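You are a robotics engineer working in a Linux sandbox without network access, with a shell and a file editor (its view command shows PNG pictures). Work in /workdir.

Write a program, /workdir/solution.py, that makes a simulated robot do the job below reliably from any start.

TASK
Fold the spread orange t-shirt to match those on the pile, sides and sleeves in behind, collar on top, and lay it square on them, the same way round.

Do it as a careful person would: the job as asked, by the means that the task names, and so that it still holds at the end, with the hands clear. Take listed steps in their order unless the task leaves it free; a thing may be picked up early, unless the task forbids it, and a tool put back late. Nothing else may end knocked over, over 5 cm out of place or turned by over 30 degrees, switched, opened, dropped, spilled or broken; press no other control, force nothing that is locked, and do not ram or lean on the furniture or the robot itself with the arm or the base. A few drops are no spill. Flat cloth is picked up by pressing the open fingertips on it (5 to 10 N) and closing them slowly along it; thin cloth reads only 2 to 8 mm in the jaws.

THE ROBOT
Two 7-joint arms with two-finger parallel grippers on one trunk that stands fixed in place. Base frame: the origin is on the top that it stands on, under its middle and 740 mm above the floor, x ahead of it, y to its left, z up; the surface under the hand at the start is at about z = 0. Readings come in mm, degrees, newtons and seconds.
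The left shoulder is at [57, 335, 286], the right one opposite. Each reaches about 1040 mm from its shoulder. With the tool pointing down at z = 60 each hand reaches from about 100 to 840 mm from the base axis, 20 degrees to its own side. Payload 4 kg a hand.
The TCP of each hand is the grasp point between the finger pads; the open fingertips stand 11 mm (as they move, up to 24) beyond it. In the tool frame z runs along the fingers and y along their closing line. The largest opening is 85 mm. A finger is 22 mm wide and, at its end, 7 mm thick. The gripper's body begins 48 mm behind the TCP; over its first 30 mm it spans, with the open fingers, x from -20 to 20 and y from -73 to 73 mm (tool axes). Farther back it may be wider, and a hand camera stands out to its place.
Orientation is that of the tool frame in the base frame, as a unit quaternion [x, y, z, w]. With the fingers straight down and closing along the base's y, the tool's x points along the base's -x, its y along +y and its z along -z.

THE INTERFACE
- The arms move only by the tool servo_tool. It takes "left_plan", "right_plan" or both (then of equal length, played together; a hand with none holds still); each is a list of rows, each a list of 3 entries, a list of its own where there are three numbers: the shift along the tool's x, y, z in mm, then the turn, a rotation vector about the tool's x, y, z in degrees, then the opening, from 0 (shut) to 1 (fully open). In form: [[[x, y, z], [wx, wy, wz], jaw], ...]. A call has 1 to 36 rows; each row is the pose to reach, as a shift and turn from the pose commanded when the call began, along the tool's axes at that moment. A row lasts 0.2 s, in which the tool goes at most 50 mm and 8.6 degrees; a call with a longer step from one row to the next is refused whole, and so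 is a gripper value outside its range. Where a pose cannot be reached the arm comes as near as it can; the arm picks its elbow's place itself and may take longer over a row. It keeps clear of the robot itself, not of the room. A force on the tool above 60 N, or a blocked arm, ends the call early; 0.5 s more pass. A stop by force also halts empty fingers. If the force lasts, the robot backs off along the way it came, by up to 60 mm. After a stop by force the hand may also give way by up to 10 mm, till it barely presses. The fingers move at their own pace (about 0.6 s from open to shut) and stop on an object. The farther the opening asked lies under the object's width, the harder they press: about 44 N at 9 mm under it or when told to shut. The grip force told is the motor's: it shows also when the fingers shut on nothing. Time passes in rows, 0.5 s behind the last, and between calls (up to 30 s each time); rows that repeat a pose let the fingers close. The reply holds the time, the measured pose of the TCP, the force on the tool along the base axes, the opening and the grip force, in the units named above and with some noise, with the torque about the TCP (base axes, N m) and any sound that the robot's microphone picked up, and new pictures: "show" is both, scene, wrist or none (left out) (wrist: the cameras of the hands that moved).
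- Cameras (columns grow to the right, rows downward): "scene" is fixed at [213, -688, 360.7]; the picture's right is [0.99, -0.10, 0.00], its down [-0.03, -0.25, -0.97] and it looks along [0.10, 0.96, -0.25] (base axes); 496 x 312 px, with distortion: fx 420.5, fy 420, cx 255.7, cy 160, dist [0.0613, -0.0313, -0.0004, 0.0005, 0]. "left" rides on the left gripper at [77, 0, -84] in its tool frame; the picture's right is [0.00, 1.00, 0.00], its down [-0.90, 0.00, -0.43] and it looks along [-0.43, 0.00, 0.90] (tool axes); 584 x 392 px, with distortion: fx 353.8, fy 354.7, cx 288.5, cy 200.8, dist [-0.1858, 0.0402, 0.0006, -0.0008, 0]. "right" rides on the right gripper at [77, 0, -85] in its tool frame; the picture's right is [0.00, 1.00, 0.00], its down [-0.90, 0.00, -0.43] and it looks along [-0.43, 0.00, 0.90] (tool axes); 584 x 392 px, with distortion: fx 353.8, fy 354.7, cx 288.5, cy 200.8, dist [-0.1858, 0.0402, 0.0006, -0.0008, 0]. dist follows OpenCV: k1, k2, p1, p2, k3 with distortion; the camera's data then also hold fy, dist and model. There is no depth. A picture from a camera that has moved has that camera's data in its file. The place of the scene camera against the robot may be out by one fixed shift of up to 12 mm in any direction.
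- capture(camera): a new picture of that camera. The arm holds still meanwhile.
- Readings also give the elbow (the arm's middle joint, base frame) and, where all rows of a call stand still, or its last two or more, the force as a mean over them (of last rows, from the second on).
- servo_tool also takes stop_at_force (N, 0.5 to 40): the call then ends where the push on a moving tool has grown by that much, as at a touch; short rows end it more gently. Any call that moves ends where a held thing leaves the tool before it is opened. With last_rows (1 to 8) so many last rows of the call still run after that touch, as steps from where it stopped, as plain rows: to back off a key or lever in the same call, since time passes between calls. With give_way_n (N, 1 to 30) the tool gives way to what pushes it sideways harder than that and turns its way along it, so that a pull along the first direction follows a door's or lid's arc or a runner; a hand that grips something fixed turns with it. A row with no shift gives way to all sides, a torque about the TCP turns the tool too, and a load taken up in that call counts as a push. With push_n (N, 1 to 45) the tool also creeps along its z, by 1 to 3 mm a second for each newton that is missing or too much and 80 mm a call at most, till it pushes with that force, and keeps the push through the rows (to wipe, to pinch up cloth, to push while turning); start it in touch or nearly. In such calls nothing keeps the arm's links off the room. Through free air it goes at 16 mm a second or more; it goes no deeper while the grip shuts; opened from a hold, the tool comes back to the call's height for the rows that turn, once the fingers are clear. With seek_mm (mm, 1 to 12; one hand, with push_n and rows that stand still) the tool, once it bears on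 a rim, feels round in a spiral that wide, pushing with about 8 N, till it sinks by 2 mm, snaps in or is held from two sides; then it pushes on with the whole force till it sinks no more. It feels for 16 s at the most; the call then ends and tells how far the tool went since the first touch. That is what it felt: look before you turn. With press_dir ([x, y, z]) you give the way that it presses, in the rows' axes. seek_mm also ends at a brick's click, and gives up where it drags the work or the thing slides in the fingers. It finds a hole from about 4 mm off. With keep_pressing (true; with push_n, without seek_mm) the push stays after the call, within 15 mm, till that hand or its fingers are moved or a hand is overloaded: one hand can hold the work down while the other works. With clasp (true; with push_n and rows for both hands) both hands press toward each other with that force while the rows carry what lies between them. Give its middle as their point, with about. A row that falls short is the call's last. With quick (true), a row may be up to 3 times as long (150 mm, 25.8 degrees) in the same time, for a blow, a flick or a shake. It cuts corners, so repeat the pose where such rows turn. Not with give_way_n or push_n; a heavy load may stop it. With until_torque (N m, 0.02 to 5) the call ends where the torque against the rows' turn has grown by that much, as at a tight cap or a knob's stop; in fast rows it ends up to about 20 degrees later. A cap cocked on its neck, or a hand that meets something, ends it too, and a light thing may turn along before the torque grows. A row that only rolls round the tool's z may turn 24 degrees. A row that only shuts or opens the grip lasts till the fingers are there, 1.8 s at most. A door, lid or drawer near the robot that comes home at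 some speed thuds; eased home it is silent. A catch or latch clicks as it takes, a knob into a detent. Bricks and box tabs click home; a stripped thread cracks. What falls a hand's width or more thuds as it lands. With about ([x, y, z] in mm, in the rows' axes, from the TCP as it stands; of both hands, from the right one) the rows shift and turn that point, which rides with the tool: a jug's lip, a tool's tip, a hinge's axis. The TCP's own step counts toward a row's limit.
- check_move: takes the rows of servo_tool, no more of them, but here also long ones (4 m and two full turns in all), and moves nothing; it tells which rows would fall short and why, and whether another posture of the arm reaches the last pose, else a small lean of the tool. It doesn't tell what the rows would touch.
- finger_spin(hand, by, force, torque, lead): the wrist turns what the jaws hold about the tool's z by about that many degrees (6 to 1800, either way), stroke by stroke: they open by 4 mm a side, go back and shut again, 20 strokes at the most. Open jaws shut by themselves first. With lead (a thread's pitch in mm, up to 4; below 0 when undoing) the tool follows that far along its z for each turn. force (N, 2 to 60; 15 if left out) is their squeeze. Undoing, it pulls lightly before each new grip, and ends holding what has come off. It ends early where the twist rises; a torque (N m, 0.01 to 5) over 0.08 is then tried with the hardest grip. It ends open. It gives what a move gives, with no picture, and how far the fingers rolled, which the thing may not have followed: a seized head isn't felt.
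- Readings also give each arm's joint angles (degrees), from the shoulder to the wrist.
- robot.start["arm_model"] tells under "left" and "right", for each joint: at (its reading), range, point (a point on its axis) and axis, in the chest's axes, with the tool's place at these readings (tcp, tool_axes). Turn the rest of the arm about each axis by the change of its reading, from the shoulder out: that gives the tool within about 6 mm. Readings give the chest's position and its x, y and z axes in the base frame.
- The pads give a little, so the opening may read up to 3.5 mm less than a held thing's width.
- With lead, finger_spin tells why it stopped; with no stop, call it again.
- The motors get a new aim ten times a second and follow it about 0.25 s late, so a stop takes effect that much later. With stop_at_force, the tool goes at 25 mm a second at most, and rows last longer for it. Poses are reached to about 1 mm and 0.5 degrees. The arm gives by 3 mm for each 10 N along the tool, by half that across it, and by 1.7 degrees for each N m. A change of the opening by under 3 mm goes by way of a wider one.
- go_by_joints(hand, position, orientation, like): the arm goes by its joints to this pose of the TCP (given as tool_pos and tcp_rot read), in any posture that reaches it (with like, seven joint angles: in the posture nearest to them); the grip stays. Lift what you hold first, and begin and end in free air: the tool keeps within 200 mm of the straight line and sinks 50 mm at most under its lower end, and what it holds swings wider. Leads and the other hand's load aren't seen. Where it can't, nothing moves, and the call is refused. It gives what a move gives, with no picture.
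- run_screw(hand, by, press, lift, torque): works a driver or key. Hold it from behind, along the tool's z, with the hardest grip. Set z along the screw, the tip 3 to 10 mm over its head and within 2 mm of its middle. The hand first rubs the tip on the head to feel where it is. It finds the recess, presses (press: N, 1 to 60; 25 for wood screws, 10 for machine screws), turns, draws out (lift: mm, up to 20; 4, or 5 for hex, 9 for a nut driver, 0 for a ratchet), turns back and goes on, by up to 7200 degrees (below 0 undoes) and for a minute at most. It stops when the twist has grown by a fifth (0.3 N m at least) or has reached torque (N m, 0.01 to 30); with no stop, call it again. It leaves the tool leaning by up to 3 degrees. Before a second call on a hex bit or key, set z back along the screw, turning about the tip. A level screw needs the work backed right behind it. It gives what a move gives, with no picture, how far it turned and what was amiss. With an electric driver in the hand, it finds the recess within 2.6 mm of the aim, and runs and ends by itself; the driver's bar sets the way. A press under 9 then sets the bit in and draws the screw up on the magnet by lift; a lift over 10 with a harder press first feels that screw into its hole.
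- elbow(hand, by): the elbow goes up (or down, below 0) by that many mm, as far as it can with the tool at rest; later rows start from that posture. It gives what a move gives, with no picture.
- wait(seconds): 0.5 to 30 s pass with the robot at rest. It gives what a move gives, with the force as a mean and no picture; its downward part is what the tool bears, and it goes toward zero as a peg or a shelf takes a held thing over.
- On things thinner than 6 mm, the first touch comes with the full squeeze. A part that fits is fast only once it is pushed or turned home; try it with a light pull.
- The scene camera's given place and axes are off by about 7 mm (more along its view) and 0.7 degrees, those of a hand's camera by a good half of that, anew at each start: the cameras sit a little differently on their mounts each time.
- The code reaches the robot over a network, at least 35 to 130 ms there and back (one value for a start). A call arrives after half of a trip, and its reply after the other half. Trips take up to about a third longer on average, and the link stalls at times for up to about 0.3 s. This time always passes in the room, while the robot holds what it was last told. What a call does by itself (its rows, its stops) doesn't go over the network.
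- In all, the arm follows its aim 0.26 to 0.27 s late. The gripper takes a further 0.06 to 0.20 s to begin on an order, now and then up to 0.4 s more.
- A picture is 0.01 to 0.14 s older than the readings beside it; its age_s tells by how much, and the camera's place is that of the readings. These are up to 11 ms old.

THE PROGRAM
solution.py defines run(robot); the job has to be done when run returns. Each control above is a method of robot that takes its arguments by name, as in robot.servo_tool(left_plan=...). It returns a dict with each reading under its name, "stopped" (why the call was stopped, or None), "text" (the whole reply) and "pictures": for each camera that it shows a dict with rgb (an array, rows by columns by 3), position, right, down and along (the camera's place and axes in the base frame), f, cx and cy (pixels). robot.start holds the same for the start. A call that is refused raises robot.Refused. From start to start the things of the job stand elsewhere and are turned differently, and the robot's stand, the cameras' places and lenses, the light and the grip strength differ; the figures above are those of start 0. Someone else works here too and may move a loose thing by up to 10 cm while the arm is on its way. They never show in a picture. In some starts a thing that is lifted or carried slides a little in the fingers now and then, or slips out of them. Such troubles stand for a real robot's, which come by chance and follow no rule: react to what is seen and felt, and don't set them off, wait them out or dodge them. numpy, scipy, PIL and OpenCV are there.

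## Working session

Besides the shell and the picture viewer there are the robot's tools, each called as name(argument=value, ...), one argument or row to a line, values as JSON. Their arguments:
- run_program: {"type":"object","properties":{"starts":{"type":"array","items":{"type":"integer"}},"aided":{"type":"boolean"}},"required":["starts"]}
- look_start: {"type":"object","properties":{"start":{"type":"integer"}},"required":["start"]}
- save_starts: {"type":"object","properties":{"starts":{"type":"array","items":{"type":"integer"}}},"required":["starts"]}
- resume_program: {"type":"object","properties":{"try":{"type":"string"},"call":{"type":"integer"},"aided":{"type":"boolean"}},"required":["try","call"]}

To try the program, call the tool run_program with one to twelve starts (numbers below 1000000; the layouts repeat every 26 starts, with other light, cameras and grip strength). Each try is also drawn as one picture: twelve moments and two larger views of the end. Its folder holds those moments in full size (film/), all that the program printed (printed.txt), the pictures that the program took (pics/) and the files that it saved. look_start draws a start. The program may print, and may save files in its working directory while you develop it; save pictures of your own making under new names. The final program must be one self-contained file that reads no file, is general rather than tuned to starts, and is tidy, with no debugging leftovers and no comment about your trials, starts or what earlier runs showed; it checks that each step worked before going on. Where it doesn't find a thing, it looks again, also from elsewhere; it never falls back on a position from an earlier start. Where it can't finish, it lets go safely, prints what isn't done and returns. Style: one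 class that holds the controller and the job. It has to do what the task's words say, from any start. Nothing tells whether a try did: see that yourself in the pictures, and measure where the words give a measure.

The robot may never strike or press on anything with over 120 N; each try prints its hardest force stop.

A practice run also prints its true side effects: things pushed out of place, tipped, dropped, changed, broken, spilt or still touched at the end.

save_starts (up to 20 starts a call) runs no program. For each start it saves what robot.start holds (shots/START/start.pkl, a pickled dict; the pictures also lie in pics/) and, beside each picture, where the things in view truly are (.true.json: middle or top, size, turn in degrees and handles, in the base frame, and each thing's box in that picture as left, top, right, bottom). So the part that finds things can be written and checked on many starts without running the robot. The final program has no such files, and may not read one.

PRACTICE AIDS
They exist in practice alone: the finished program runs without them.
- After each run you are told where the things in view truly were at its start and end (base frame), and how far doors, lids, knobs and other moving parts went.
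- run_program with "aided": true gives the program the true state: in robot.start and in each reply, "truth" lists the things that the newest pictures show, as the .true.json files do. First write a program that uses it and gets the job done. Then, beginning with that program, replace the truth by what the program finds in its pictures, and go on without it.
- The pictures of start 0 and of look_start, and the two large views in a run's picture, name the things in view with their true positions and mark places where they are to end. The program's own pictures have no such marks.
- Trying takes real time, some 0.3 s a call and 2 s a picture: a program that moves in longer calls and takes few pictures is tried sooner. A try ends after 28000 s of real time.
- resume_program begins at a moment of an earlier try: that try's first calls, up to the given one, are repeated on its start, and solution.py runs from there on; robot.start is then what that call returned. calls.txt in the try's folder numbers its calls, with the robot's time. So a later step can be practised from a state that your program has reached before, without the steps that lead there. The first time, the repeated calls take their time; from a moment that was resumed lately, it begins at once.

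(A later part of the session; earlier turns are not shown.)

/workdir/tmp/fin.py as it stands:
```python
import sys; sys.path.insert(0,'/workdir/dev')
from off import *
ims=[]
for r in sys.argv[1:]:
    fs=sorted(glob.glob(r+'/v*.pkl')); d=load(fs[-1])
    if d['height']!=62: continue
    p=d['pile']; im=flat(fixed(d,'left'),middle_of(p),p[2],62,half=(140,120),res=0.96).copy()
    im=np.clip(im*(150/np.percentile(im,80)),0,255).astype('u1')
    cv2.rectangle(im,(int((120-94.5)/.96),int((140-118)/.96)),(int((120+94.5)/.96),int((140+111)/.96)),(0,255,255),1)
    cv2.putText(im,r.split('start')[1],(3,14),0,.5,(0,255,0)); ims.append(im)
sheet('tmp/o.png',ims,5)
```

run_program(
  starts=[365,366,367,368,369,370,371,372,373,374,375,376],
  aided=false,
)

```text
start 365: the program ran to its end; ended at 190 s after 95 calls; force stops 0; side effects: none; picture: runs/016_start365/film.png
truly, at the start (base frame, mm): orange t-shirt middle [328.0, -4.0, 2.0]; marker pack middle [470.0, -425.0, 10.0], turned -180.0 degrees; mini eraser middle [320.0, -425.0, 10.0], turned 176.0 degrees; folded orange t-shirt middle [301.0, 366.0, 31.0], turned 59.0 degrees; brown mailer right inner wall middle [445.0, -521.0, 2.0], turned to 0.0 degrees (shut 90.0, open 0.0); folded orange t-shirt middle [308.0, 368.0, 10.0], turned 56.0 degrees; brown mailer right wall top middle [445.0, -555.0, 2.0], turned to 0.0 degrees (shut 90.0, open 0.0); magnet pack middle [215.0, -425.0, 9.0], turned -177.0 degrees
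truly, at the end (base frame, mm): orange t-shirt middle [307.0, 363.0, 55.0]; marker pack middle [470.0, -425.0, 10.0], turned -180.0 degrees; mini eraser middle [320.0, -425.0, 10.0], turned 176.0 degrees; brown mailer right inner wall middle [445.0, -521.0, 2.0], turned to 0.0 degrees (shut 90.0, open 0.0); brown mailer right wall top middle [445.0, -555.0, 2.0], turned to 0.0 degrees (shut 90.0, open 0.0); magnet pack middle [215.0, -425.0, 9.0], turned -177.0 degrees; brown mailer right outer wall middle [445.0, -590.0, 2.0], turned to 0.0 degrees (shut 90.0, open 0.0); brown mailer right back ear middle [354.0, -597.0, 2.0], turned to 0.0 degrees (shut 90.0, open 0.0); brown mailer right front ear middle [537.0, -597.0, 2.0], turned to -0.0 degrees (shut 90.0, open 0.0)
truly, parts that move: brown mailer right inner wall turns from 90 (shut) to 0 (open) degrees: 0 at the start, 0 to 0 on the way, 0 at the end; brown mailer right wall top turns from 90 (shut) to 0 (open) degrees: 0 at the start, 0 to 0 on the way, 0 at the end; brown mailer right lid wing turns from 90 (shut) to 0 (open) degrees: 0 at the start, 0 to 0 on the way, 0 at the end; brown mailer right back ear turns from 90 (shut) to 0 (open) degrees: 0 at the start, 0 to 0 on the way, 0 at the end; brown mailer right outer wall turns from 90 (shut) to 0 (open) degrees: 0 at the start, 0 to 0 on the way, 0 at the end; brown mailer right front ear turns from 90 (shut) to 0 (open) degrees: -0 at the start, -0 to -0 on the way, -0 at the end

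start 366: the program ran to its end; ended at 190 s after 96 calls; force stops 0; side effects: none; picture: runs/016_start366/film.png
truly, at the start (base frame, mm): orange t-shirt middle [304.0, -64.0, 2.0]; marker pack middle [470.0, -425.0, 10.0], turned -180.0 degrees; mini eraser middle [320.0, -425.0, 10.0], turned 176.0 degrees; folded orange t-shirt middle [305.0, 359.0, 31.0], turned 62.0 degrees; folded orange t-shirt middle [312.0, 361.0, 10.0], turned 59.0 degrees; brown mailer right inner wall middle [445.0, -521.0, 2.0], turned to 0.0 degrees (shut 90.0, open 0.0); brown mailer right wall top middle [445.0, -555.0, 2.0], turned to 0.0 degrees (shut 90.0, open 0.0); magnet pack middle [215.0, -425.0, 9.0], turned -177.0 degrees; brown mailer right outer wall middle [445.0, -590.0, 2.0], turned to 0.0 degrees (shut 90.0, open 0.0); brown mailer right front ear middle [537.0, -597.0, 2.0], turned to -0.0 degrees (shut 90.0, open 0.0)
truly, at the end (base frame, mm): orange t-shirt middle [320.0, 347.0, 55.0]; marker pack middle [470.0, -425.0, 10.0], turned -180.0 degrees; mini eraser middle [320.0, -425.0, 10.0], turned 176.0 degrees; folded orange t-shirt middle [305.0, 359.0, 31.0], turned 62.0 degrees; brown mailer right inner wall middle [445.0, -521.0, 2.0], turned to 0.0 degrees (shut 90.0, open 0.0); folded orange t-shirt middle [312.0, 361.0, 10.0], turned 59.0 degrees; brown mailer right wall top middle [445.0, -555.0, 2.0], turned to 0.0 degrees (shut 90.0, open 0.0); magnet pack middle [215.0, -425.0, 9.0], turned -177.0 degrees; brown mailer right outer wall middle [445.0, -590.0, 2.0], turned to 0.0 degrees (shut 90.0, open 0.0); brown mailer right back ear middle [354.0, -597.0, 2.0], turned to 0.0 degrees (shut 90.0, open 0.0);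 brown mailer right front ear middle [537.0, -597.0, 2.0], turned to -0.0 degrees (shut 90.0, open 0.0)
truly, parts that move: brown mailer right inner wall turns from 90 (shut) to 0 (open) degrees: 0 at the start, 0 to 0 on the way, 0 at the end; brown mailer right wall top turns from 90 (shut) to 0 (open) degrees: 0 at the start, 0 to 0 on the way, 0 at the end; brown mailer right outer wall turns from 90 (shut) to 0 (open) degrees: 0 at the start, 0 to 0 on the way, 0 at the end; brown mailer right front ear turns from 90 (shut) to 0 (open) degrees: -0 at the start, -0 to -0 on the way, -0 at the end; brown mailer right lid wing turns from 90 (shut) to 0 (open) degrees: 0 at the start, 0 to 0 on the way, 0 at the end; brown mailer right back ear turns from 90 (shut) to 0 (open) degrees: 0 at the start, 0 to 0 on the way, 0 at the end; brown mailer lid turns from 90 (shut) to 0 (open) degrees: -0 at the start, -0 to -0 on the way, -0 at the end; brown mailer tuck flap turns from 90 (shut) to 0 (open) degrees: -0 at the start, -0 to -0 on the way, -0 at the end

start 367: the program ran to its end; ended at 206 s after 95 calls; force stops 0; side effects: none; picture: runs/016_start367/film.png
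truly, at the start (base frame, mm): orange t-shirt middle [297.0, -73.0, 2.0]; marker pack middle [470.0, -475.0, 10.0], turned -180.0 degrees; folded orange t-shirt middle [338.0, 378.0, 31.0], turned 100.0 degrees; folded orange t-shirt middle [336.0, 380.0, 10.0], turned 97.0 degrees; mini eraser middle [320.0, -475.0, 10.0], turned 176.0 degrees; brown mailer right inner wall middle [445.0, -571.0, 2.0], turned to 0.0 degrees (shut 90.0, open 0.0); brown mailer right wall top middle [445.0, -605.0, 2.0], turned to 0.0 degrees (shut 90.0, open 0.0); brown mailer right outer wall middle [445.0, -640.0, 2.0], turned to 0.0 degrees (shut 90.0, open 0.0); brown mailer right front ear middle [537.0, -647.0, 2.0], turned to -0.0 degrees (shut 90.0, open 0.0); magnet pack middle [215.0, -475.0, 9.0], turned -177.0 degrees; brown mailer right back ear middle [354.0, -647.0, 2.0], turned to 0.0 degrees (shut 90.0, open 0.0)
truly, at the end (base frame, mm): orange t-shirt middle [344.0, 380.0, 55.0]; marker pack middle [470.0, -475.0, 10.0], turned -180.0 degrees; folded orange t-shirt middle [338.0, 378.0, 31.0], turned 100.0 degrees; mini eraser middle [320.0, -475.0, 10.0], turned 176.0 degrees; folded orange t-shirt middle [336.0, 380.0, 10.0], turned 97.0 degrees; brown mailer right inner wall middle [445.0, -571.0, 2.0], turned to 0.0 degrees (shut 90.0, open 0.0); magnet pack middle [215.0, -475.0, 9.0], turned -177.0 degrees; brown mailer right wall top middle [445.0, -605.0, 2.0], turned to 0.0 degrees (shut 90.0, open 0.0); brown mailer right outer wall middle [445.0, -640.0, 2.0], turned to 0.0 degrees (shut 90.0, open 0.0)
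truly, parts that move: brown mailer right inner wall turns from 90 (shut) to 0 (open) degrees: 0 at the start, 0 to 0 on the way, 0 at the end; brown mailer right wall top turns from 90 (shut) to 0 (open) degrees: 0 at the start, 0 to 0 on the way, 0 at the end; brown mailer right outer wall turns from 90 (shut) to 0 (open) degrees: 0 at the start, 0 to 0 on the way, 0 at the end; brown mailer right front ear turns from 90 (shut) to 0 (open) degrees: -0 at the start, -0 to -0 on the way, -0 at the end; brown mailer right back ear turns from 90 (shut) to 0 (open) degrees: 0 at the start, 0 to 0 on the way, 0 at the end; brown mailer right lid wing turns from 90 (shut) to 0 (open) degrees: 0 at the start, 0 to 0 on the way, 0 at the end

start 368: the program ran to its end; ended at 218 s after 95 calls; force stops 0; side effects: none; picture: runs/016_start368/film.png
truly, at the start (base frame, mm): orange t-shirt middle [296.0, -57.0, 2.0]; marker pack middle [470.0, -475.0, 10.0], turned -180.0 degrees; brown mailer right inner wall middle [445.0, -571.0, 2.0], turned to 0.0 degrees (shut 90.0, open 0.0); mini eraser middle [320.0, -475.0, 10.0], turned 176.0 degrees; brown mailer right wall top middle [445.0, -605.0, 2.0], turned to 0.0 degrees (shut 90.0, open 0.0); brown mailer right outer wall middle [445.0, -640.0, 2.0], turned to 0.0 degrees (shut 90.0, open 0.0); brown mailer right front ear middle [537.0, -647.0, 2.0], turned to -0.0 degrees (shut 90.0, open 0.0); folded orange t-shirt middle [311.0, 382.0, 31.0], turned 83.0 degrees; folded orange t-shirt middle [314.0, 397.0, 10.0], turned 80.0 degrees; brown mailer right back ear middle [354.0, -647.0, 2.0], turned to 0.0 degrees (shut 90.0, open 0.0); magnet pack middle [215.0, -475.0, 9.0], turned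 -177.0 degrees
truly, at the end (base frame, mm): orange t-shirt middle [317.0, 382.0, 55.0]; marker pack middle [470.0, -475.0, 10.0], turned -180.0 degrees; folded orange t-shirt middle [311.0, 382.0, 31.0], turned 83.0 degrees; mini eraser middle [320.0, -475.0, 10.0], turned 176.0 degrees; folded orange t-shirt middle [314.0, 397.0, 10.0], turned 80.0 degrees; brown mailer right inner wall middle [445.0, -571.0, 2.0], turned to 0.0 degrees (shut 90.0, open 0.0); magnet pack middle [215.0, -475.0, 9.0], turned -177.0 degrees; brown mailer right wall top middle [445.0, -605.0, 2.0], turned to 0.0 degrees (shut 90.0, open 0.0); brown mailer right outer wall middle [445.0, -640.0, 2.0], turned to 0.0 degrees (shut 90.0, open 0.0)
truly, parts that move: brown mailer right inner wall turns from 90 (shut) to 0 (open) degrees: 0 at the start, 0 to 0 on the way, 0 at the end; brown mailer right wall top turns from 90 (shut) to 0 (open) degrees: 0 at the start, 0 to 0 on the way, 0 at the end; brown mailer right outer wall turns from 90 (shut) to 0 (open) degrees: 0 at the start, 0 to 0 on the way, 0 at the end; brown mailer right front ear turns from 90 (shut) to 0 (open) degrees: -0 at the start, -0 to -0 on the way, -0 at the end; brown mailer right back ear turns from 90 (shut) to 0 (open) degrees: 0 at the start, 0 to 0 on the way, 0 at the end; brown mailer right lid wing turns from 90 (shut) to 0 (open) degrees: 0 at the start, 0 to 0 on the way, 0 at the end

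start 369: the program ran to its end; ended at 209 s after 98 calls; force stops 0; side effects: none; picture: runs/016_start369/film.png
truly, at the start (base frame, mm): orange t-shirt middle [269.0, 43.0, 2.0]; marker pack middle [470.0, -325.0, 10.0], turned -180.0 degrees; folded orange t-shirt middle [248.0, 520.0, 31.0], turned 123.0 degrees; mini eraser middle [320.0, -325.0, 10.0], turned 176.0 degrees; folded orange t-shirt middle [246.0, 531.0, 10.0], turned 120.0 degrees
truly, at the end (base frame, mm): orange t-shirt middle [255.0, 526.0, 55.0]; marker pack middle [470.0, -325.0, 10.0], turned -180.0 degrees; mini eraser middle [320.0, -325.0, 10.0], turned 176.0 degrees; brown mailer right inner wall middle [445.0, -421.0, 2.0], turned to 0.0 degrees (shut 90.0, open 0.0); brown mailer right wall top middle [445.0, -455.0, 2.0], turned to 0.0 degrees (shut 90.0, open 0.0); folded orange t-shirt middle [248.0, 520.0, 31.0], turned 123.0 degrees; brown mailer right outer wall middle [445.0, -490.0, 2.0], turned to 0.0 degrees (shut 90.0, open 0.0); brown mailer right back ear middle [353.0, -498.0, 2.0], turned to 0.0 degrees (shut 90.0, open 0.0); folded orange t-shirt middle [246.0, 531.0, 10.0], turned 120.0 degrees; brown mailer right front ear middle [537.0, -498.0, 2.0], turned to -0.0 degrees (shut 90.0, open 0.0); magnet pack middle [215.0, -325.0, 9.0], turned -177.0 degrees; brown mailer right lid wing middle [260.0, -510.0, 2.0], turned to 0.0 degrees (shut 90.0, open 0.0); brown mailer middle [445.0, -620.0, 2.0], turned 90.0 degrees; brown mailer back wall middle [352.0, -620.0, 2.0], turned to -0.0 degrees (shut 90.0, open 0.0); brown mailer front wall middle [538.0, -620.0, 2.0], turned to 0.0 degrees (shut 90.0, open 0.0)
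truly, parts that move: brown mailer right inner wall turns from 90 (shut) to 0 (open) degrees: 0 at the start, 0 to 0 on the way, 0 at the end; brown mailer right wall top turns from 90 (shut) to 0 (open) degrees: 0 at the start, 0 to 0 on the way, 0 at the end; brown mailer right back ear turns from 90 (shut) to 0 (open) degrees: 0 at the start, 0 to 0 on the way, 0 at the end; brown mailer right lid wing turns from 90 (shut) to 0 (open) degrees: 0 at the start, 0 to 0 on the way, 0 at the end; brown mailer right outer wall turns from 90 (shut) to 0 (open) degrees: 0 at the start, 0 to 0 on the way, 0 at the end; brown mailer right front ear turns from 90 (shut) to 0 (open) degrees: -0 at the start, -0 to -0 on the way, -0 at the end; brown mailer lid turns from 90 (shut) to 0 (open) degrees: -0 at the start, -0 to -0 on the way, -0 at the end; brown mailer back wall turns from 90 (shut) to 0 (open) degrees: -0 at the start, -0 to -0 on the way, -0 at the end

start 370: the program ran to its end; ended at 200 s after 96 calls; force stops 0; side effects: none; picture: runs/016_start370/film.png
truly, at the start (base frame, mm): orange t-shirt middle [307.0, 59.0, 2.0]; marker pack middle [470.0, -325.0, 10.0], turned -180.0 degrees; folded orange t-shirt middle [247.0, 517.0, 31.0], turned 80.0 degrees; mini eraser middle [320.0, -325.0, 10.0], turned 176.0 degrees; folded orange t-shirt middle [250.0, 529.0, 10.0], turned 77.0 degrees
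truly, at the end (base frame, mm): orange t-shirt middle [263.0, 512.0, 56.0]; marker pack middle [470.0, -325.0, 10.0], turned -180.0 degrees; mini eraser middle [320.0, -325.0, 10.0], turned 176.0 degrees; brown mailer right inner wall middle [445.0, -421.0, 2.0], turned to 0.0 degrees (shut 90.0, open 0.0); brown mailer right wall top middle [445.0, -455.0, 2.0], turned to 0.0 degrees (shut 90.0, open 0.0); folded orange t-shirt middle [247.0, 517.0, 31.0], turned 80.0 degrees; brown mailer right outer wall middle [445.0, -490.0, 2.0], turned to 0.0 degrees (shut 90.0, open 0.0); folded orange t-shirt middle [250.0, 529.0, 10.0], turned 77.0 degrees; brown mailer right back ear middle [353.0, -497.0, 2.0], turned to 0.0 degrees (shut 90.0, open 0.0); brown mailer right front ear middle [537.0, -497.0, 2.0], turned to -0.0 degrees (shut 90.0, open 0.0); magnet pack middle [215.0, -325.0, 9.0], turned -177.0 degrees; brown mailer right lid wing middle [260.0, -509.0, 2.0], turned to 0.0 degrees (shut 90.0, open 0.0); brown mailer middle [445.0, -620.0, 2.0], turned 90.0 degrees; brown mailer back wall middle [352.0, -620.0, 2.0], turned to -0.0 degrees (shut 90.0, open 0.0); brown mailer front wall middle [538.0, -620.0, 2.0], turned to 0.0 degrees (shut 90.0, open 0.0)
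truly, parts that move: brown mailer right inner wall turns from 90 (shut) to 0 (open) degrees: 0 at the start, 0 to 0 on the way, 0 at the end; brown mailer right wall top turns from 90 (shut) to 0 (open) degrees: 0 at the start, 0 to 0 on the way, 0 at the end; brown mailer right back ear turns from 90 (shut) to 0 (open) degrees: 0 at the start, 0 to 0 on the way, 0 at the end; brown mailer right lid wing turns from 90 (shut) to 0 (open) degrees: 0 at the start, 0 to 0 on the way, 0 at the end; brown mailer right outer wall turns from 90 (shut) to 0 (open) degrees: 0 at the start, 0 to 0 on the way, 0 at the end; brown mailer right front ear turns from 90 (shut) to 0 (open) degrees: -0 at the start, -0 to -0 on the way, -0 at the end; brown mailer back wall turns from 90 (shut) to 0 (open) degrees: -0 at the start, -0 to -0 on the way, -0 at the end; brown mailer front wall turns from 90 (shut) to 0 (open) degrees: 0 at the start, 0 to 0 on the way, 0 at the end

start 371: the program ran to its end; ended at 213 s after 95 calls; force stops 0; side effects: none; picture: runs/016_start371/film.png
truly, at the start (base frame, mm): orange t-shirt middle [278.0, 56.0, 2.0]; folded orange t-shirt middle [357.0, 452.0, 31.0], turned 67.0 degrees; folded orange t-shirt middle [363.0, 454.0, 10.0], turned 65.0 degrees; mini eraser middle [320.0, -325.0, 10.0], turned 176.0 degrees; marker pack middle [470.0, -325.0, 10.0], turned -180.0 degrees
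truly, at the end (base frame, mm): orange t-shirt middle [364.0, 447.0, 57.0]; marker pack middle [470.0, -325.0, 10.0], turned -180.0 degrees; brown mailer right inner wall middle [445.0, -421.0, 2.0], turned to 0.0 degrees (shut 90.0, open 0.0); mini eraser middle [320.0, -325.0, 10.0], turned 176.0 degrees; brown mailer right wall top middle [445.0, -455.0, 2.0], turned to 0.0 degrees (shut 90.0, open 0.0); folded orange t-shirt middle [357.0, 452.0, 31.0], turned 67.0 degrees; brown mailer right outer wall middle [445.0, -490.0, 2.0], turned to 0.0 degrees (shut 90.0, open 0.0); brown mailer right back ear middle [353.0, -498.0, 2.0], turned to 0.0 degrees (shut 90.0, open 0.0); folded orange t-shirt middle [363.0, 454.0, 10.0], turned 65.0 degrees; brown mailer right front ear middle [537.0, -498.0, 2.0], turned to -0.0 degrees (shut 90.0, open 0.0); magnet pack middle [215.0, -325.0, 9.0], turned -177.0 degrees; brown mailer right lid wing middle [260.0, -510.0, 2.0], turned to 0.0 degrees (shut 90.0, open 0.0); brown mailer middle [445.0, -620.0, 2.0], turned 90.0 degrees; brown mailer back wall middle [352.0, -620.0, 2.0], turned to -0.0 degrees (shut 90.0, open 0.0); brown mailer front wall middle [538.0, -620.0, 2.0], turned to 0.0 degrees (shut 90.0, open 0.0)
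truly, parts that move: brown mailer right inner wall turns from 90 (shut) to 0 (open) degrees: 0 at the start, 0 to 0 on the way, 0 at the end; brown mailer right wall top turns from 90 (shut) to 0 (open) degrees: 0 at the start, 0 to 0 on the way, 0 at the end; brown mailer right back ear turns from 90 (shut) to 0 (open) degrees: 0 at the start, 0 to 0 on the way, 0 at the end; brown mailer right lid wing turns from 90 (shut) to 0 (open) degrees: 0 at the start, 0 to 0 on the way, 0 at the end; brown mailer right outer wall turns from 90 (shut) to 0 (open) degrees: 0 at the start, 0 to 0 on the way, 0 at the end; brown mailer right front ear turns from 90 (shut) to 0 (open) degrees: -0 at the start, -0 to -0 on the way, -0 at the end; brown mailer lid turns from 90 (shut) to 0 (open) degrees: -0 at the start, -0 to -0 on the way, -0 at the end; brown mailer back wall turns from 90 (shut) to 0 (open) degrees: -0 at the start, -0 to -0 on the way, -0 at the end

start 372: the program ran to its end; ended at 209 s after 96 calls; force stops 0; side effects: none; picture: runs/016_start372/film.png
truly, at the start (base frame, mm): orange t-shirt middle [286.0, -65.0, 2.0]; folded orange t-shirt middle [378.0, 298.0, 31.0], turned 109.0 degrees; folded orange t-shirt middle [375.0, 303.0, 10.0], turned 106.0 degrees; mini eraser middle [320.0, -475.0, 10.0], turned 176.0 degrees; marker pack middle [470.0, -475.0, 10.0], turned -180.0 degrees; magnet pack middle [215.0, -475.0, 9.0], turned -177.0 degrees; brown mailer right inner wall middle [445.0, -571.0, 2.0], turned to 0.0 degrees (shut 90.0, open 0.0)
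truly, at the end (base frame, mm): orange t-shirt middle [381.0, 301.0, 55.0]; marker pack middle [470.0, -475.0, 10.0], turned -180.0 degrees; folded orange t-shirt middle [378.0, 298.0, 31.0], turned 109.0 degrees; mini eraser middle [320.0, -475.0, 10.0], turned 176.0 degrees; folded orange t-shirt middle [375.0, 303.0, 10.0], turned 106.0 degrees; brown mailer right inner wall middle [445.0, -571.0, 2.0], turned to 0.0 degrees (shut 90.0, open 0.0); magnet pack middle [215.0, -475.0, 9.0], turned -177.0 degrees; brown mailer right wall top middle [445.0, -605.0, 2.0], turned to 0.0 degrees (shut 90.0, open 0.0); brown mailer right outer wall middle [445.0, -640.0, 2.0], turned to 0.0 degrees (shut 90.0, open 0.0)
truly, parts that move: brown mailer right inner wall turns from 90 (shut) to 0 (open) degrees: 0 at the start, 0 to 0 on the way, 0 at the end; brown mailer right wall top turns from 90 (shut) to 0 (open) degrees: 0 at the start, 0 to 0 on the way, 0 at the end; brown mailer right back ear turns from 90 (shut) to 0 (open) degrees: 0 at the start, 0 to 0 on the way, 0 at the end; brown mailer right lid wing turns from 90 (shut) to 0 (open) degrees: 0 at the start, 0 to 0 on the way, 0 at the end; brown mailer right outer wall turns from 90 (shut) to 0 (open) degrees: 0 at the start, 0 to 0 on the way, 0 at the end

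start 373: the program ran to its end; ended at 185 s after 93 calls; force stops 0; side effects: none; picture: runs/016_start373/film.png
truly, at the start (base frame, mm): orange t-shirt middle [284.0, 35.0, 2.0]; folded orange t-shirt middle [383.0, 459.0, 31.0], turned 123.0 degrees; folded orange t-shirt middle [381.0, 470.0, 10.0], turned 121.0 degrees; marker pack middle [470.0, -375.0, 10.0], turned -180.0 degrees; mini eraser middle [320.0, -375.0, 10.0], turned 176.0 degrees; magnet pack middle [215.0, -375.0, 9.0], turned -177.0 degrees; brown mailer right inner wall middle [445.0, -471.0, 2.0], turned to 0.0 degrees (shut 90.0, open 0.0)
truly, at the end (base frame, mm): orange t-shirt middle [385.0, 465.0, 56.0]; marker pack middle [470.0, -375.0, 10.0], turned -180.0 degrees; mini eraser middle [320.0, -375.0, 10.0], turned 176.0 degrees; brown mailer right inner wall middle [445.0, -471.0, 2.0], turned to 0.0 degrees (shut 90.0, open 0.0); folded orange t-shirt middle [383.0, 459.0, 31.0], turned 123.0 degrees; brown mailer right wall top middle [445.0, -505.0, 2.0], turned to 0.0 degrees (shut 90.0, open 0.0); folded orange t-shirt middle [381.0, 470.0, 10.0], turned 121.0 degrees; brown mailer right outer wall middle [445.0, -540.0, 2.0], turned to 0.0 degrees (shut 90.0, open 0.0); magnet pack middle [215.0, -375.0, 9.0], turned -177.0 degrees; brown mailer right back ear middle [354.0, -547.0, 2.0], turned to 0.0 degrees (shut 90.0, open 0.0); brown mailer right front ear middle [537.0, -547.0, 2.0], turned to -0.0 degrees (shut 90.0, open 0.0); brown mailer right lid wing middle [260.0, -559.0, 2.0], turned to 0.0 degrees (shut 90.0, open 0.0)
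truly, parts that move: brown mailer right inner wall turns from 90 (shut) to 0 (open) degrees: 0 at the start, 0 to 0 on the way, 0 at the end; brown mailer right wall top turns from 90 (shut) to 0 (open) degrees: 0 at the start, 0 to 0 on the way, 0 at the end; brown mailer right back ear turns from 90 (shut) to 0 (open) degrees: 0 at the start, 0 to 0 on the way, 0 at the end; brown mailer right lid wing turns from 90 (shut) to 0 (open) degrees: 0 at the start, 0 to 0 on the way, 0 at the end; brown mailer right outer wall turns from 90 (shut) to 0 (open) degrees: 0 at the start, 0 to 0 on the way, 0 at the end; brown mailer right front ear turns from 90 (shut) to 0 (open) degrees: -0 at the start, -0 to -0 on the way, -0 at the end

start 374: the program ran to its end; ended at 216 s after 99 calls; force stops 0; side effects: none; picture: runs/016_start374/film.png
truly, at the start (base frame, mm): orange t-shirt middle [269.0, 36.0, 2.0]; marker pack middle [470.0, -325.0, 10.0], turned -180.0 degrees; mini eraser middle [320.0, -325.0, 10.0], turned 176.0 degrees; folded orange t-shirt middle [237.0, 510.0, 31.0], turned 77.0 degrees; folded orange t-shirt middle [241.0, 520.0, 10.0], turned 74.0 degrees; magnet pack middle [215.0, -325.0, 9.0], turned -177.0 degrees; brown mailer right inner wall middle [445.0, -421.0, 2.0], turned to 0.0 degrees (shut 90.0, open 0.0); brown mailer right wall top middle [445.0, -455.0, 2.0], turned to 0.0 degrees (shut 90.0, open 0.0)
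truly, at the end (base frame, mm): orange t-shirt middle [245.0, 508.0, 55.0]; marker pack middle [470.0, -325.0, 10.0], turned -180.0 degrees; brown mailer right inner wall middle [445.0, -421.0, 2.0], turned to 0.0 degrees (shut 90.0, open 0.0); mini eraser middle [320.0, -325.0, 10.0], turned 176.0 degrees; brown mailer right wall top middle [445.0, -455.0, 2.0], turned to 0.0 degrees (shut 90.0, open 0.0); folded orange t-shirt middle [237.0, 510.0, 31.0], turned 77.0 degrees; brown mailer right outer wall middle [445.0, -490.0, 2.0], turned to 0.0 degrees (shut 90.0, open 0.0); brown mailer right back ear middle [353.0, -498.0, 2.0], turned to 0.0 degrees (shut 90.0, open 0.0); brown mailer right front ear middle [537.0, -498.0, 2.0], turned to -0.0 degrees (shut 90.0, open 0.0); folded orange t-shirt middle [241.0, 520.0, 10.0], turned 74.0 degrees; magnet pack middle [215.0, -325.0, 9.0], turned -177.0 degrees; brown mailer right lid wing middle [260.0, -510.0, 2.0], turned to 0.0 degrees (shut 90.0, open 0.0); brown mailer middle [445.0, -620.0, 2.0], turned 90.0 degrees; brown mailer back wall middle [352.0, -620.0, 2.0], turned to -0.0 degrees (shut 90.0, open 0.0); brown mailer front wall middle [538.0, -620.0, 2.0], turned to 0.0 degrees (shut 90.0, open 0.0)
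truly, parts that move: brown mailer right inner wall turns from 90 (shut) to 0 (open) degrees: 0 at the start, 0 to 0 on the way, 0 at the end; brown mailer right wall top turns from 90 (shut) to 0 (open) degrees: 0 at the start, 0 to 0 on the way, 0 at the end; brown mailer right lid wing turns from 90 (shut) to 0 (open) degrees: 0 at the start, 0 to 0 on the way, 0 at the end; brown mailer right back ear turns from 90 (shut) to 0 (open) degrees: 0 at the start, 0 to 0 on the way, 0 at the end; brown mailer right outer wall turns from 90 (shut) to 0 (open) degrees: 0 at the start, 0 to 0 on the way, 0 at the end; brown mailer right front ear turns from 90 (shut) to 0 (open) degrees: -0 at the start, -0 to -0 on the way, -0 at the end; brown mailer tuck flap turns from 90 (shut) to 0 (open) degrees: -0 at the start, -0 to -0 on the way, -0 at the end; brown mailer lid turns from 90 (shut) to 0 (open) degrees: -0 at the start, -0 to -0 on the way, -0 at the end

start 375: the program ran to its end; ended at 208 s after 95 calls; force stops 0; side effects: none; picture: runs/016_start375/film.png
truly, at the start (base frame, mm): orange t-shirt middle [307.0, -64.0, 2.0]; folded orange t-shirt middle [291.0, 332.0, 31.0], turned 102.0 degrees; marker pack middle [470.0, -425.0, 10.0], turned -180.0 degrees; folded orange t-shirt middle [289.0, 334.0, 10.0], turned 99.0 degrees; mini eraser middle [320.0, -425.0, 10.0], turned 176.0 degrees; brown mailer right inner wall middle [445.0, -521.0, 2.0], turned to 0.0 degrees (shut 90.0, open 0.0); brown mailer right wall top middle [445.0, -555.0, 2.0], turned to 0.0 degrees (shut 90.0, open 0.0); magnet pack middle [215.0, -425.0, 9.0], turned -177.0 degrees; brown mailer right outer wall middle [445.0, -590.0, 2.0],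 turned to 0.0 degrees (shut 90.0, open 0.0)
truly, at the end (base frame, mm): orange t-shirt middle [298.0, 336.0, 56.0]; marker pack middle [470.0, -425.0, 10.0], turned -180.0 degrees; mini eraser middle [320.0, -425.0, 10.0], turned 176.0 degrees; folded orange t-shirt middle [291.0, 332.0, 31.0], turned 102.0 degrees; folded orange t-shirt middle [289.0, 334.0, 10.0], turned 99.0 degrees; brown mailer right inner wall middle [445.0, -521.0, 2.0], turned to 0.0 degrees (shut 90.0, open 0.0); brown mailer right wall top middle [445.0, -555.0, 2.0], turned to 0.0 degrees (shut 90.0, open 0.0); magnet pack middle [215.0, -425.0, 9.0], turned -177.0 degrees; brown mailer right outer wall middle [445.0, -590.0, 2.0], turned to 0.0 degrees (shut 90.0, open 0.0); brown mailer right back ear middle [354.0, -597.0, 2.0], turned to 0.0 degrees (shut 90.0, open 0.0); brown mailer right front ear middle [537.0, -597.0, 2.0], turned to -0.0 degrees (shut 90.0, open 0.0)
truly, parts that move: brown mailer right inner wall turns from 90 (shut) to 0 (open) degrees: 0 at the start, 0 to 0 on the way, 0 at the end; brown mailer right wall top turns from 90 (shut) to 0 (open) degrees: 0 at the start, 0 to 0 on the way, 0 at the end; brown mailer right outer wall turns from 90 (shut) to 0 (open) degrees: 0 at the start, 0 to 0 on the way, 0 at the end; brown mailer right lid wing turns from 90 (shut) to 0 (open) degrees: 0 at the start, 0 to 0 on the way, 0 at the end; brown mailer right back ear turns from 90 (shut) to 0 (open) degrees: 0 at the start, 0 to 0 on the way, 0 at the end; brown mailer right front ear turns from 90 (shut) to 0 (open) degrees: -0 at the start, -0 to -0 on the way, -0 at the end; brown mailer lid turns from 90 (shut) to 0 (open) degrees: -0 at the start,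 -0 to -0 on the way, -0 at the end; brown mailer tuck flap turns from 90 (shut) to 0 (open) degrees: -0 at the start, -0 to -0 on the way, -0 at the end

start 376: the program ran to its end; ended at 208 s after 98 calls; force stops 0; side effects: none; picture: runs/016_start376/film.png
truly, at the start (base frame, mm): orange t-shirt middle [285.0, -53.0, 2.0]; marker pack middle [470.0, -425.0, 10.0], turned -180.0 degrees; mini eraser middle [320.0, -425.0, 10.0], turned 176.0 degrees; folded orange t-shirt middle [271.0, 394.0, 31.0], turned 101.0 degrees; brown mailer right inner wall middle [445.0, -521.0, 2.0], turned to 0.0 degrees (shut 90.0, open 0.0); folded orange t-shirt middle [268.0, 396.0, 10.0], turned 98.0 degrees; brown mailer right wall top middle [445.0, -555.0, 2.0], turned to 0.0 degrees (shut 90.0, open 0.0); magnet pack middle [215.0, -425.0, 9.0], turned -177.0 degrees
truly, at the end (base frame, mm): orange t-shirt middle [277.0, 400.0, 56.0]; marker pack middle [470.0, -425.0, 10.0], turned -180.0 degrees; mini eraser middle [320.0, -425.0, 10.0], turned 176.0 degrees; folded orange t-shirt middle [271.0, 394.0, 31.0], turned 101.0 degrees; folded orange t-shirt middle [268.0, 396.0, 10.0], turned 98.0 degrees; brown mailer right inner wall middle [445.0, -521.0, 2.0], turned to 0.0 degrees (shut 90.0, open 0.0); brown mailer right wall top middle [445.0, -555.0, 2.0], turned to 0.0 degrees (shut 90.0, open 0.0); magnet pack middle [215.0, -425.0, 9.0], turned -177.0 degrees; brown mailer right outer wall middle [445.0, -590.0, 2.0], turned to 0.0 degrees (shut 90.0, open 0.0); brown mailer right back ear middle [354.0, -597.0, 2.0], turned to 0.0 degrees (shut 90.0, open 0.0); brown mailer right front ear middle [537.0, -597.0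, 2.0], turned to -0.0 degrees (shut 90.0, open 0.0)
truly, parts that move: brown mailer right inner wall turns from 90 (shut) to 0 (open) degrees: 0 at the start, 0 to 0 on the way, 0 at the end; brown mailer right wall top turns from 90 (shut) to 0 (open) degrees: 0 at the start, 0 to 0 on the way, 0 at the end; brown mailer right outer wall turns from 90 (shut) to 0 (open) degrees: 0 at the start, 0 to 0 on the way, 0 at the end; brown mailer right lid wing turns from 90 (shut) to 0 (open) degrees: 0 at the start, 0 to 0 on the way, 0 at the end; brown mailer right back ear turns from 90 (shut) to 0 (open) degrees: 0 at the start, 0 to 0 on the way, 0 at the end; brown mailer right front ear turns from 90 (shut) to 0 (open) degrees: -0 at the start, -0 to -0 on the way, -0 at the end; brown mailer lid turns from 90 (shut) to 0 (open) degrees: -0 at the start, -0 to -0 on the way, -0 at the end; brown mailer tuck flap turns from 90 (shut) to 0 (open) degrees: -0 at the start, -0 to -0 on the way, -0 at the end
```

```bash
cd /workdir; for r in runs/016_*; do echo "$r: $(cat $r/printed.txt | tr '\n' ' ' | cut -c1-200) | $(grep -v '^   ' $r/log.txt | grep -E 'TUCK|PUT_BACK|STRAIGHTEN|False|LIES_SQ|None$' | grep -v FOLD | cut -c1-60 | tr '\n' ';')"; done; python3 tmp/fin.py runs/016_*; ls runs/016_start366 runs/016_start366/pics | head -80
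```

```text
runs/016_start365:  | STRAIGHTEN 3.2 [-67,21,-54,85,-1,100,132] [-52,20,-69,92,18,;LIES_SQUARE -> True;
runs/016_start366:  | STRAIGHTEN 3.6 [-5,15,-37,87,9,81,148] [-41,35,-82,88,35,88,;STRAIGHTEN 3.9 [-76,32,-82,86,8,100,114] [-42,14,-52,92,11,7;LIES_SQUARE -> True;
runs/016_start367:  | STRAIGHTEN 15.2 [7,24,-31,92,13,67,139] [35,28,67,82,-26,86,;LIES_SQUARE -> True;
runs/016_start368:  | STRAIGHTEN 15.1 [9,26,-31,91,14,67,138] [27,28,57,89,-24,76,;STRAIGHTEN 3.8 [-72,24,-62,84,2,101,128] [-45,15,-55,92,13,8;LIES_SQUARE -> True;
runs/016_start369:  | STRAIGHTEN 4.0 [-58,33,-93,92,33,89,145] [25,26,-15,79,7,76,;LIES_SQUARE -> True;
runs/016_start370:  | STRAIGHTEN 3.8 [-47,38,-89,92,38,88,136] [17,22,-21,80,8,79,;STRAIGHTEN 4.1 [-81,34,-62,71,14,111,142] [-28,10,-32,92,6,7;LIES_SQUARE -> True;
runs/016_start371:  | STRAIGHTEN 15.2 [11,31,42,80,-20,77,-149] [38,17,-6,83,2,80,;LIES_SQUARE -> True;
runs/016_start372:  | STRAIGHTEN 6.5 [14,24,-27,81,11,78,138] [118,-32,72,104,31,8;STRAIGHTEN 3.2 [-62,30,-72,83,4,96,110] [-41,14,-49,92,10,79;LIES_SQUARE -> True;
runs/016_start373:  | LIES_SQUARE -> True;
runs/016_start374:  | STRAIGHTEN 15.2 [13,37,44,76,-26,77,-149] [12,26,-29,86,13,7;STRAIGHTEN 4.9 [-94,28,-69,84,12,106,144] [-42,14,-50,92,11,;LIES_SQUARE -> True;
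runs/016_start375:  | STRAIGHTEN 3.5 [-2,20,-39,92,13,72,142] [-39,34,-80,86,34,88;STRAIGHTEN 4.4 [-80,37,-98,92,12,98,100] [-42,14,-52,92,12,8;LIES_SQUARE -> True;
runs/016_start376:  | STRAIGHTEN 3.3 [6,20,-29,90,10,72,143] [-34,35,-76,84,34,87,;STRAIGHTEN 4.7 [-90,21,-75,93,3,99,132] [-46,16,-58,92,14,80;LIES_SQUARE -> True;
runs/016_start366:
calls.txt
film
film.png
log.txt
pics
printed.txt
solution.py
v01.pkl
v02.pkl
v03.pkl
v04.pkl
v05.pkl
v06.pkl
v07.pkl
v08.pkl
v09.pkl
v10.pkl
v11.pkl
v12.pkl
v13.pkl

runs/016_start366/pics:
000_left.json
000_left.png
000_right.json
000_right.png
000_scene.json
000_scene.png
004_left.json
004_left.png
005_right.json
005_right.png
009_left.json
009_left.png
010_right.json
010_right.png
013_left.json
013_left.png
014_right.json
014_right.png
030_left.json
030_left.png
031_right.json
031_right.png
034_right.json
034_right.png
035_left.json
035_left.png
051_left.json
051_left.png
052_right.json
052_right.png
056_left.json
056_left.png
057_right.json
057_right.png
075_left.json
075_left.png
078_left.json
078_left.png
092_left.json
092_left.png
095_left.json
095_left.png
096_right.json
096_right.png
112_left.json
112_left.png
120_left.json
120_left.png
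```

View /workdir/tmp/o.png

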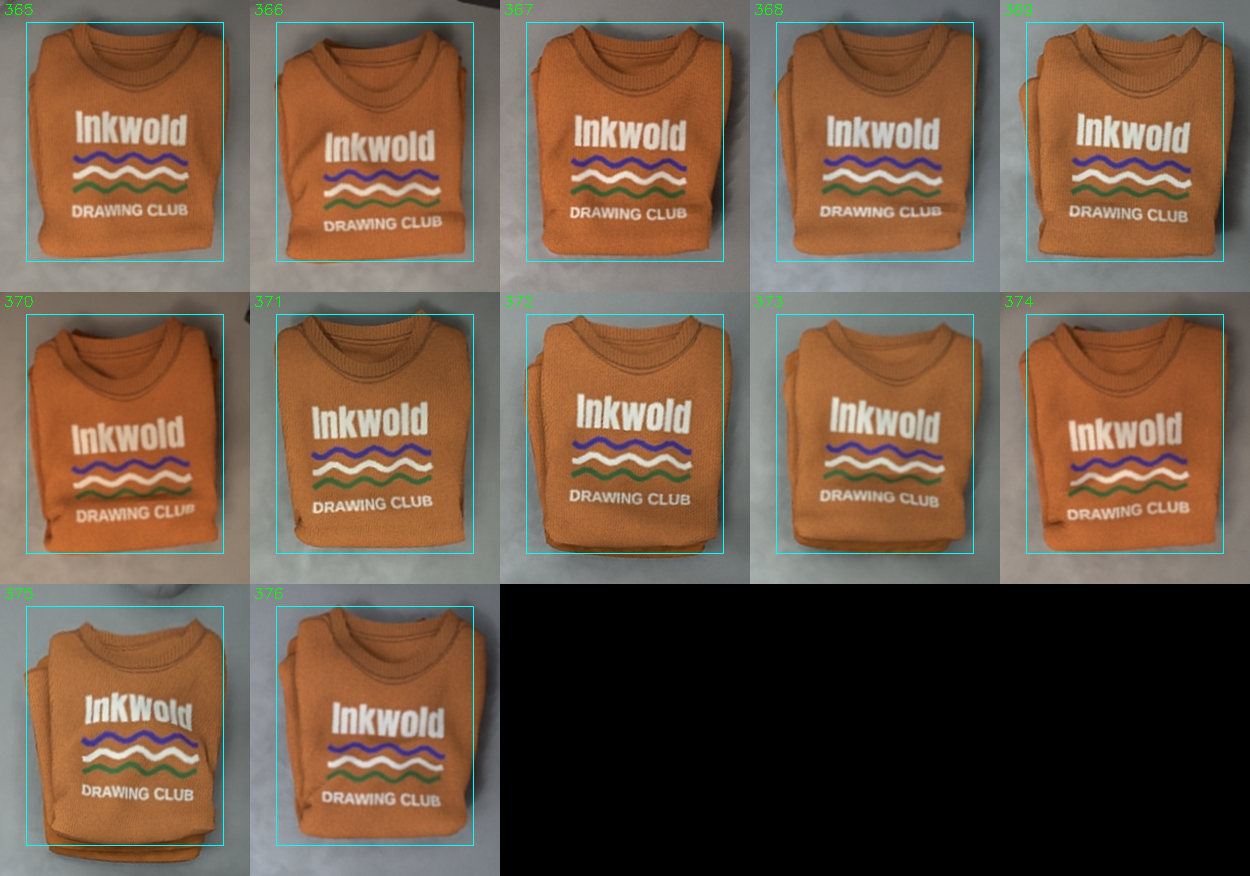

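View /workdir/runs/016_start366/film.png

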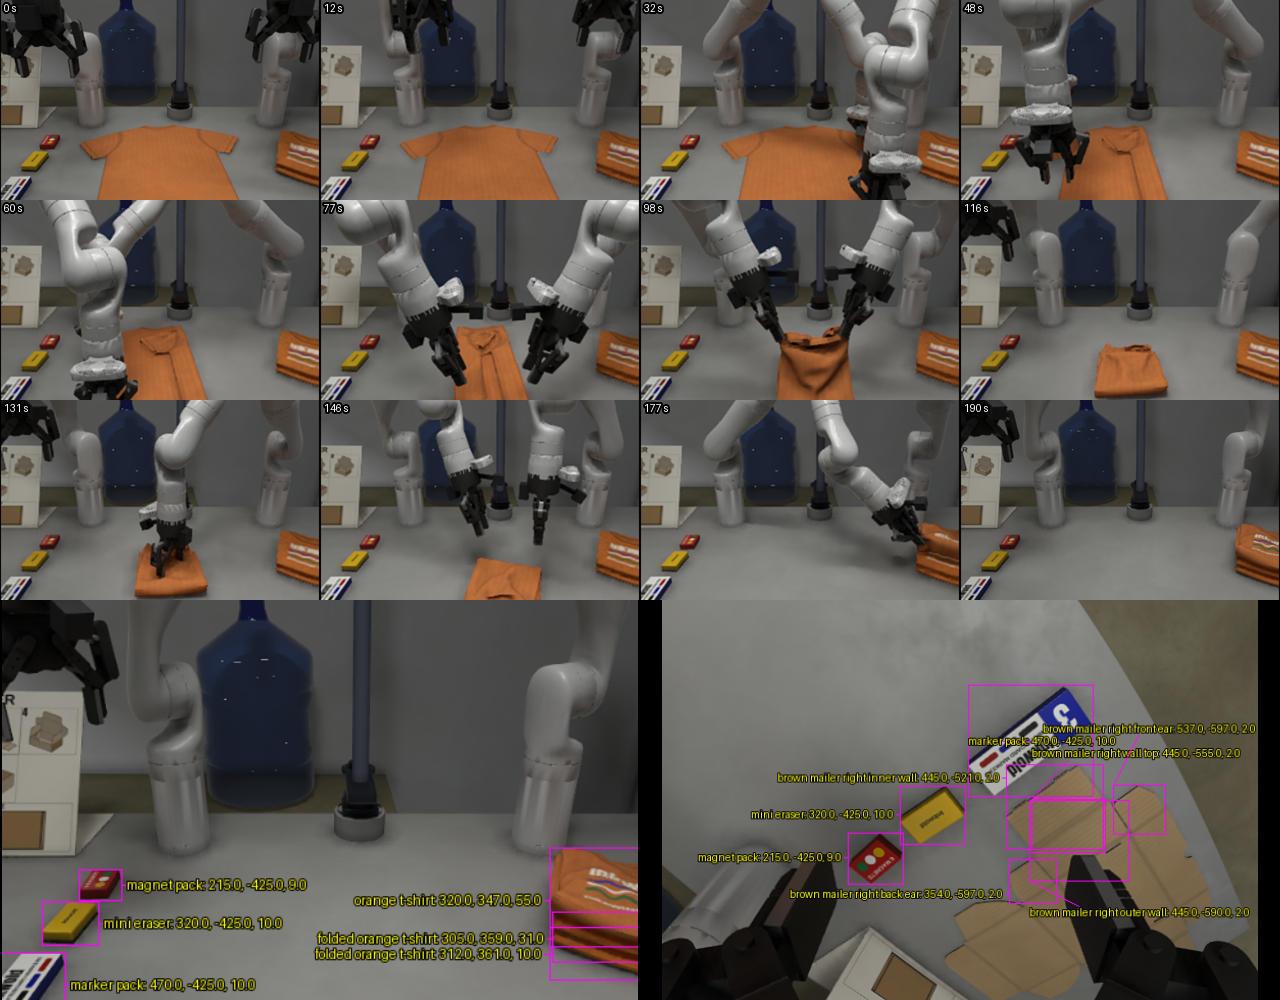

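```bash
cd /workdir; for s in 365 366 370 375; do echo == $s; grep -v '^   ' runs/016_start$s/log.txt | tail -24 | cut -c1-150; done
```

```text
== 365
VIEW 8 t=111.9 real=1031 ['left'] 12.0
FIND_OUTLINE -> [257.,-6.,2.4,88.9,88.9,216.5]
STRAY 22.0 0
FOLD -> None
VIEW 9 t=117.2 real=1035 ['left'] 42.0
FIND_OUTLINE -> [209.7,423.2,-31.,87.9,87.9,216.9]
READ_PILE -> True
STRAIGHTEN 3.2 [-67,21,-54,85,-1,100,132] [-52,20,-69,92,18,81,32] -> [-67,21,-54,85,-1,100,132] [-11,14,-23,92,5,76,38]
SLIDE -> [567.2,-34.8,172.1,88.9,88.9,216.5]
VIEW 10 t=141.5 real=1308 ['left'] 12.0
FIND_OUTLINE -> [565.9,-42.9,166.3,88.,88.,219.]
VIEW 11 t=146.4 real=1313 ['left', 'right'] 12.0
STRAY 12.0 0
UNMOVED -> True
PINCH -> True
PINCH -> True
VIEW 12 t=172.4 real=1761 ['left'] 42.0
FIND_PRINT -> [214.4,418.5,-31.,90.,90.,212.]
LAY_ON_PILE -> True
VIEW 13 t=189.5 real=1899 ['left'] 62.0
FIND_PRINT -> [208.,430.8,-33.,90.,90.,212.]
STRAY 35.0 0
LIES_SQUARE -> True
END t 189.5 real 1899 shirt [208.,430.8,-33.,90.,90.,212.] pile [213.3,416.8,-31.,90.,90.,212.] [304.2,362.2] mount [4.9,-3.9,-0.] [4.1,-5.9,0.]
== 366
VIEW 8 t=111.3 real=1034 ['left'] 12.0
FIND_OUTLINE -> [251.3,-50.9,2.4,85.4,85.4,214.9]
STRAY 22.0 0
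FOLD -> None
VIEW 9 t=116.5 real=1038 ['left'] 42.0
FIND_OUTLINE -> [209.9,409.8,-28.4,86.2,86.2,214.3]
READ_PILE -> True
STRAIGHTEN 3.9 [-76,32,-82,86,8,100,114] [-42,14,-52,92,11,79,39] -> [-13,14,-26,91,6,76,106] [-42,14,-52,92,11,79,39]
SLIDE -> [566.5,-34.1,172.4,85.4,85.4,214.9]
VIEW 10 t=141.3 real=1317 ['left'] 12.0
FIND_OUTLINE -> [567.8,-42.5,166.5,84.8,84.8,218.6]
VIEW 11 t=146.2 real=1323 ['left', 'right'] 12.0
STRAY 12.0 0
UNMOVED -> True
PINCH -> True
PINCH -> True
VIEW 12 t=172.3 real=1764 ['left'] 42.0
FIND_PRINT -> [212.,412.1,-28.4,90.,90.,212.]
LAY_ON_PILE -> True
VIEW 13 t=189.4 real=1910 ['left'] 62.0
FIND_PRINT -> [216.7,408.3,-27.9,90.,90.,212.]
STRAY 35.0 0
LIES_SQUARE -> True
END t 189.4 real 1910 shirt [216.7,408.3,-27.9,90.,90.,212.] pile [212.7,405.,-28.4,90.,90.,212.] [305.9,354.5] mount [-2.1,-4.4,0.] [6.7,-2.1,-0.]
== 370
VIEW 8 t=119.8 real=1017 ['left'] 12.0
FIND_OUTLINE -> [246.1,47.9,16.1,86.1,86.1,218.9]
STRAY 22.0 0
FOLD -> None
VIEW 9 t=125.1 real=1021 ['left'] 42.0
FIND_OUTLINE -> [141.2,539.9,-10.8,87.8,87.8,216.6]
READ_PILE -> True
STRAIGHTEN 4.1 [-81,34,-62,71,14,111,142] [-28,10,-32,92,6,78,46] -> [-14,14,-28,92,7,76,106] [-28,10,-32,92,6,78,46]
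SLIDE -> [568.9,9.8,174.6,86.1,86.1,218.9]
VIEW 10 t=149.7 real=1315 ['left'] 12.0
FIND_OUTLINE -> [565.,1.9,168.7,84.4,84.4,221.4]
VIEW 11 t=154.4 real=1321 ['left', 'right'] 12.0
STRAY 12.0 0
UNMOVED -> True
PINCH -> True
PINCH -> True
VIEW 12 t=183.3 real=1799 ['left'] 42.0
FIND_PRINT -> [144.1,537.7,-10.8,90.,90.,212.]
LAY_ON_PILE -> True
VIEW 13 t=199.5 real=1930 ['left'] 62.0
FIND_PRINT -> [145.3,534.2,-7.8,90.,90.,212.]
STRAY 35.0 0
LIES_SQUARE -> True
END t 199.5 real 1930 shirt [145.3,534.2,-7.8,90.,90.,212.] pile [145.7,535.4,-10.8,90.,90.,212.] [249.8,515.4] mount [1.6,-6.,0.] [-3.3,-1.3,0.]
== 375
VIEW 8 t=124.2 real=1080 ['left'] 12.0
FIND_OUTLINE -> [252.4,-62.5,5.3,83.5,83.5,217.2]
STRAY 22.0 0
FOLD -> None
VIEW 9 t=129.4 real=1084 ['left'] 42.0
FIND_OUTLINE -> [184.1,311.7,11.6,86.9,86.9,215.2]
READ_PILE -> True
STRAIGHTEN 4.4 [-80,37,-98,92,12,98,100] [-42,14,-52,92,12,80,39] -> [-14,14,-26,91,6,76,106] [-42,14,-52,92,12,80,39]
SLIDE -> [568.5,15.2,177.5,83.5,83.5,217.2]
VIEW 10 t=155.3 real=1383 ['left'] 12.0
FIND_OUTLINE -> [565.3,6.3,173.2,82.4,82.4,218.6]
VIEW 11 t=162.6 real=1389 ['left', 'right'] 12.0
STRAY 12.0 0
UNMOVED -> True
PINCH -> True
PINCH -> True
VIEW 12 t=193.9 real=1908 ['left'] 42.0
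FIND_PRINT -> [187.,313.2,11.6,90.,90.,212.]
LAY_ON_PILE -> True
VIEW 13 t=207.3 real=2001 ['left'] 62.0
FIND_PRINT -> [170.9,326.2,8.6,90.,90.,212.]
STRAY 35.0 0
LIES_SQUARE -> True
END t 207.3 real 2001 shirt [170.9,326.2,8.6,90.,90.,212.] pile [189.8,309.7,11.6,90.,90.,212.] [293.6,331.] mount [2.1,-4.3,0.] [3.6,-1.9,0.]
```

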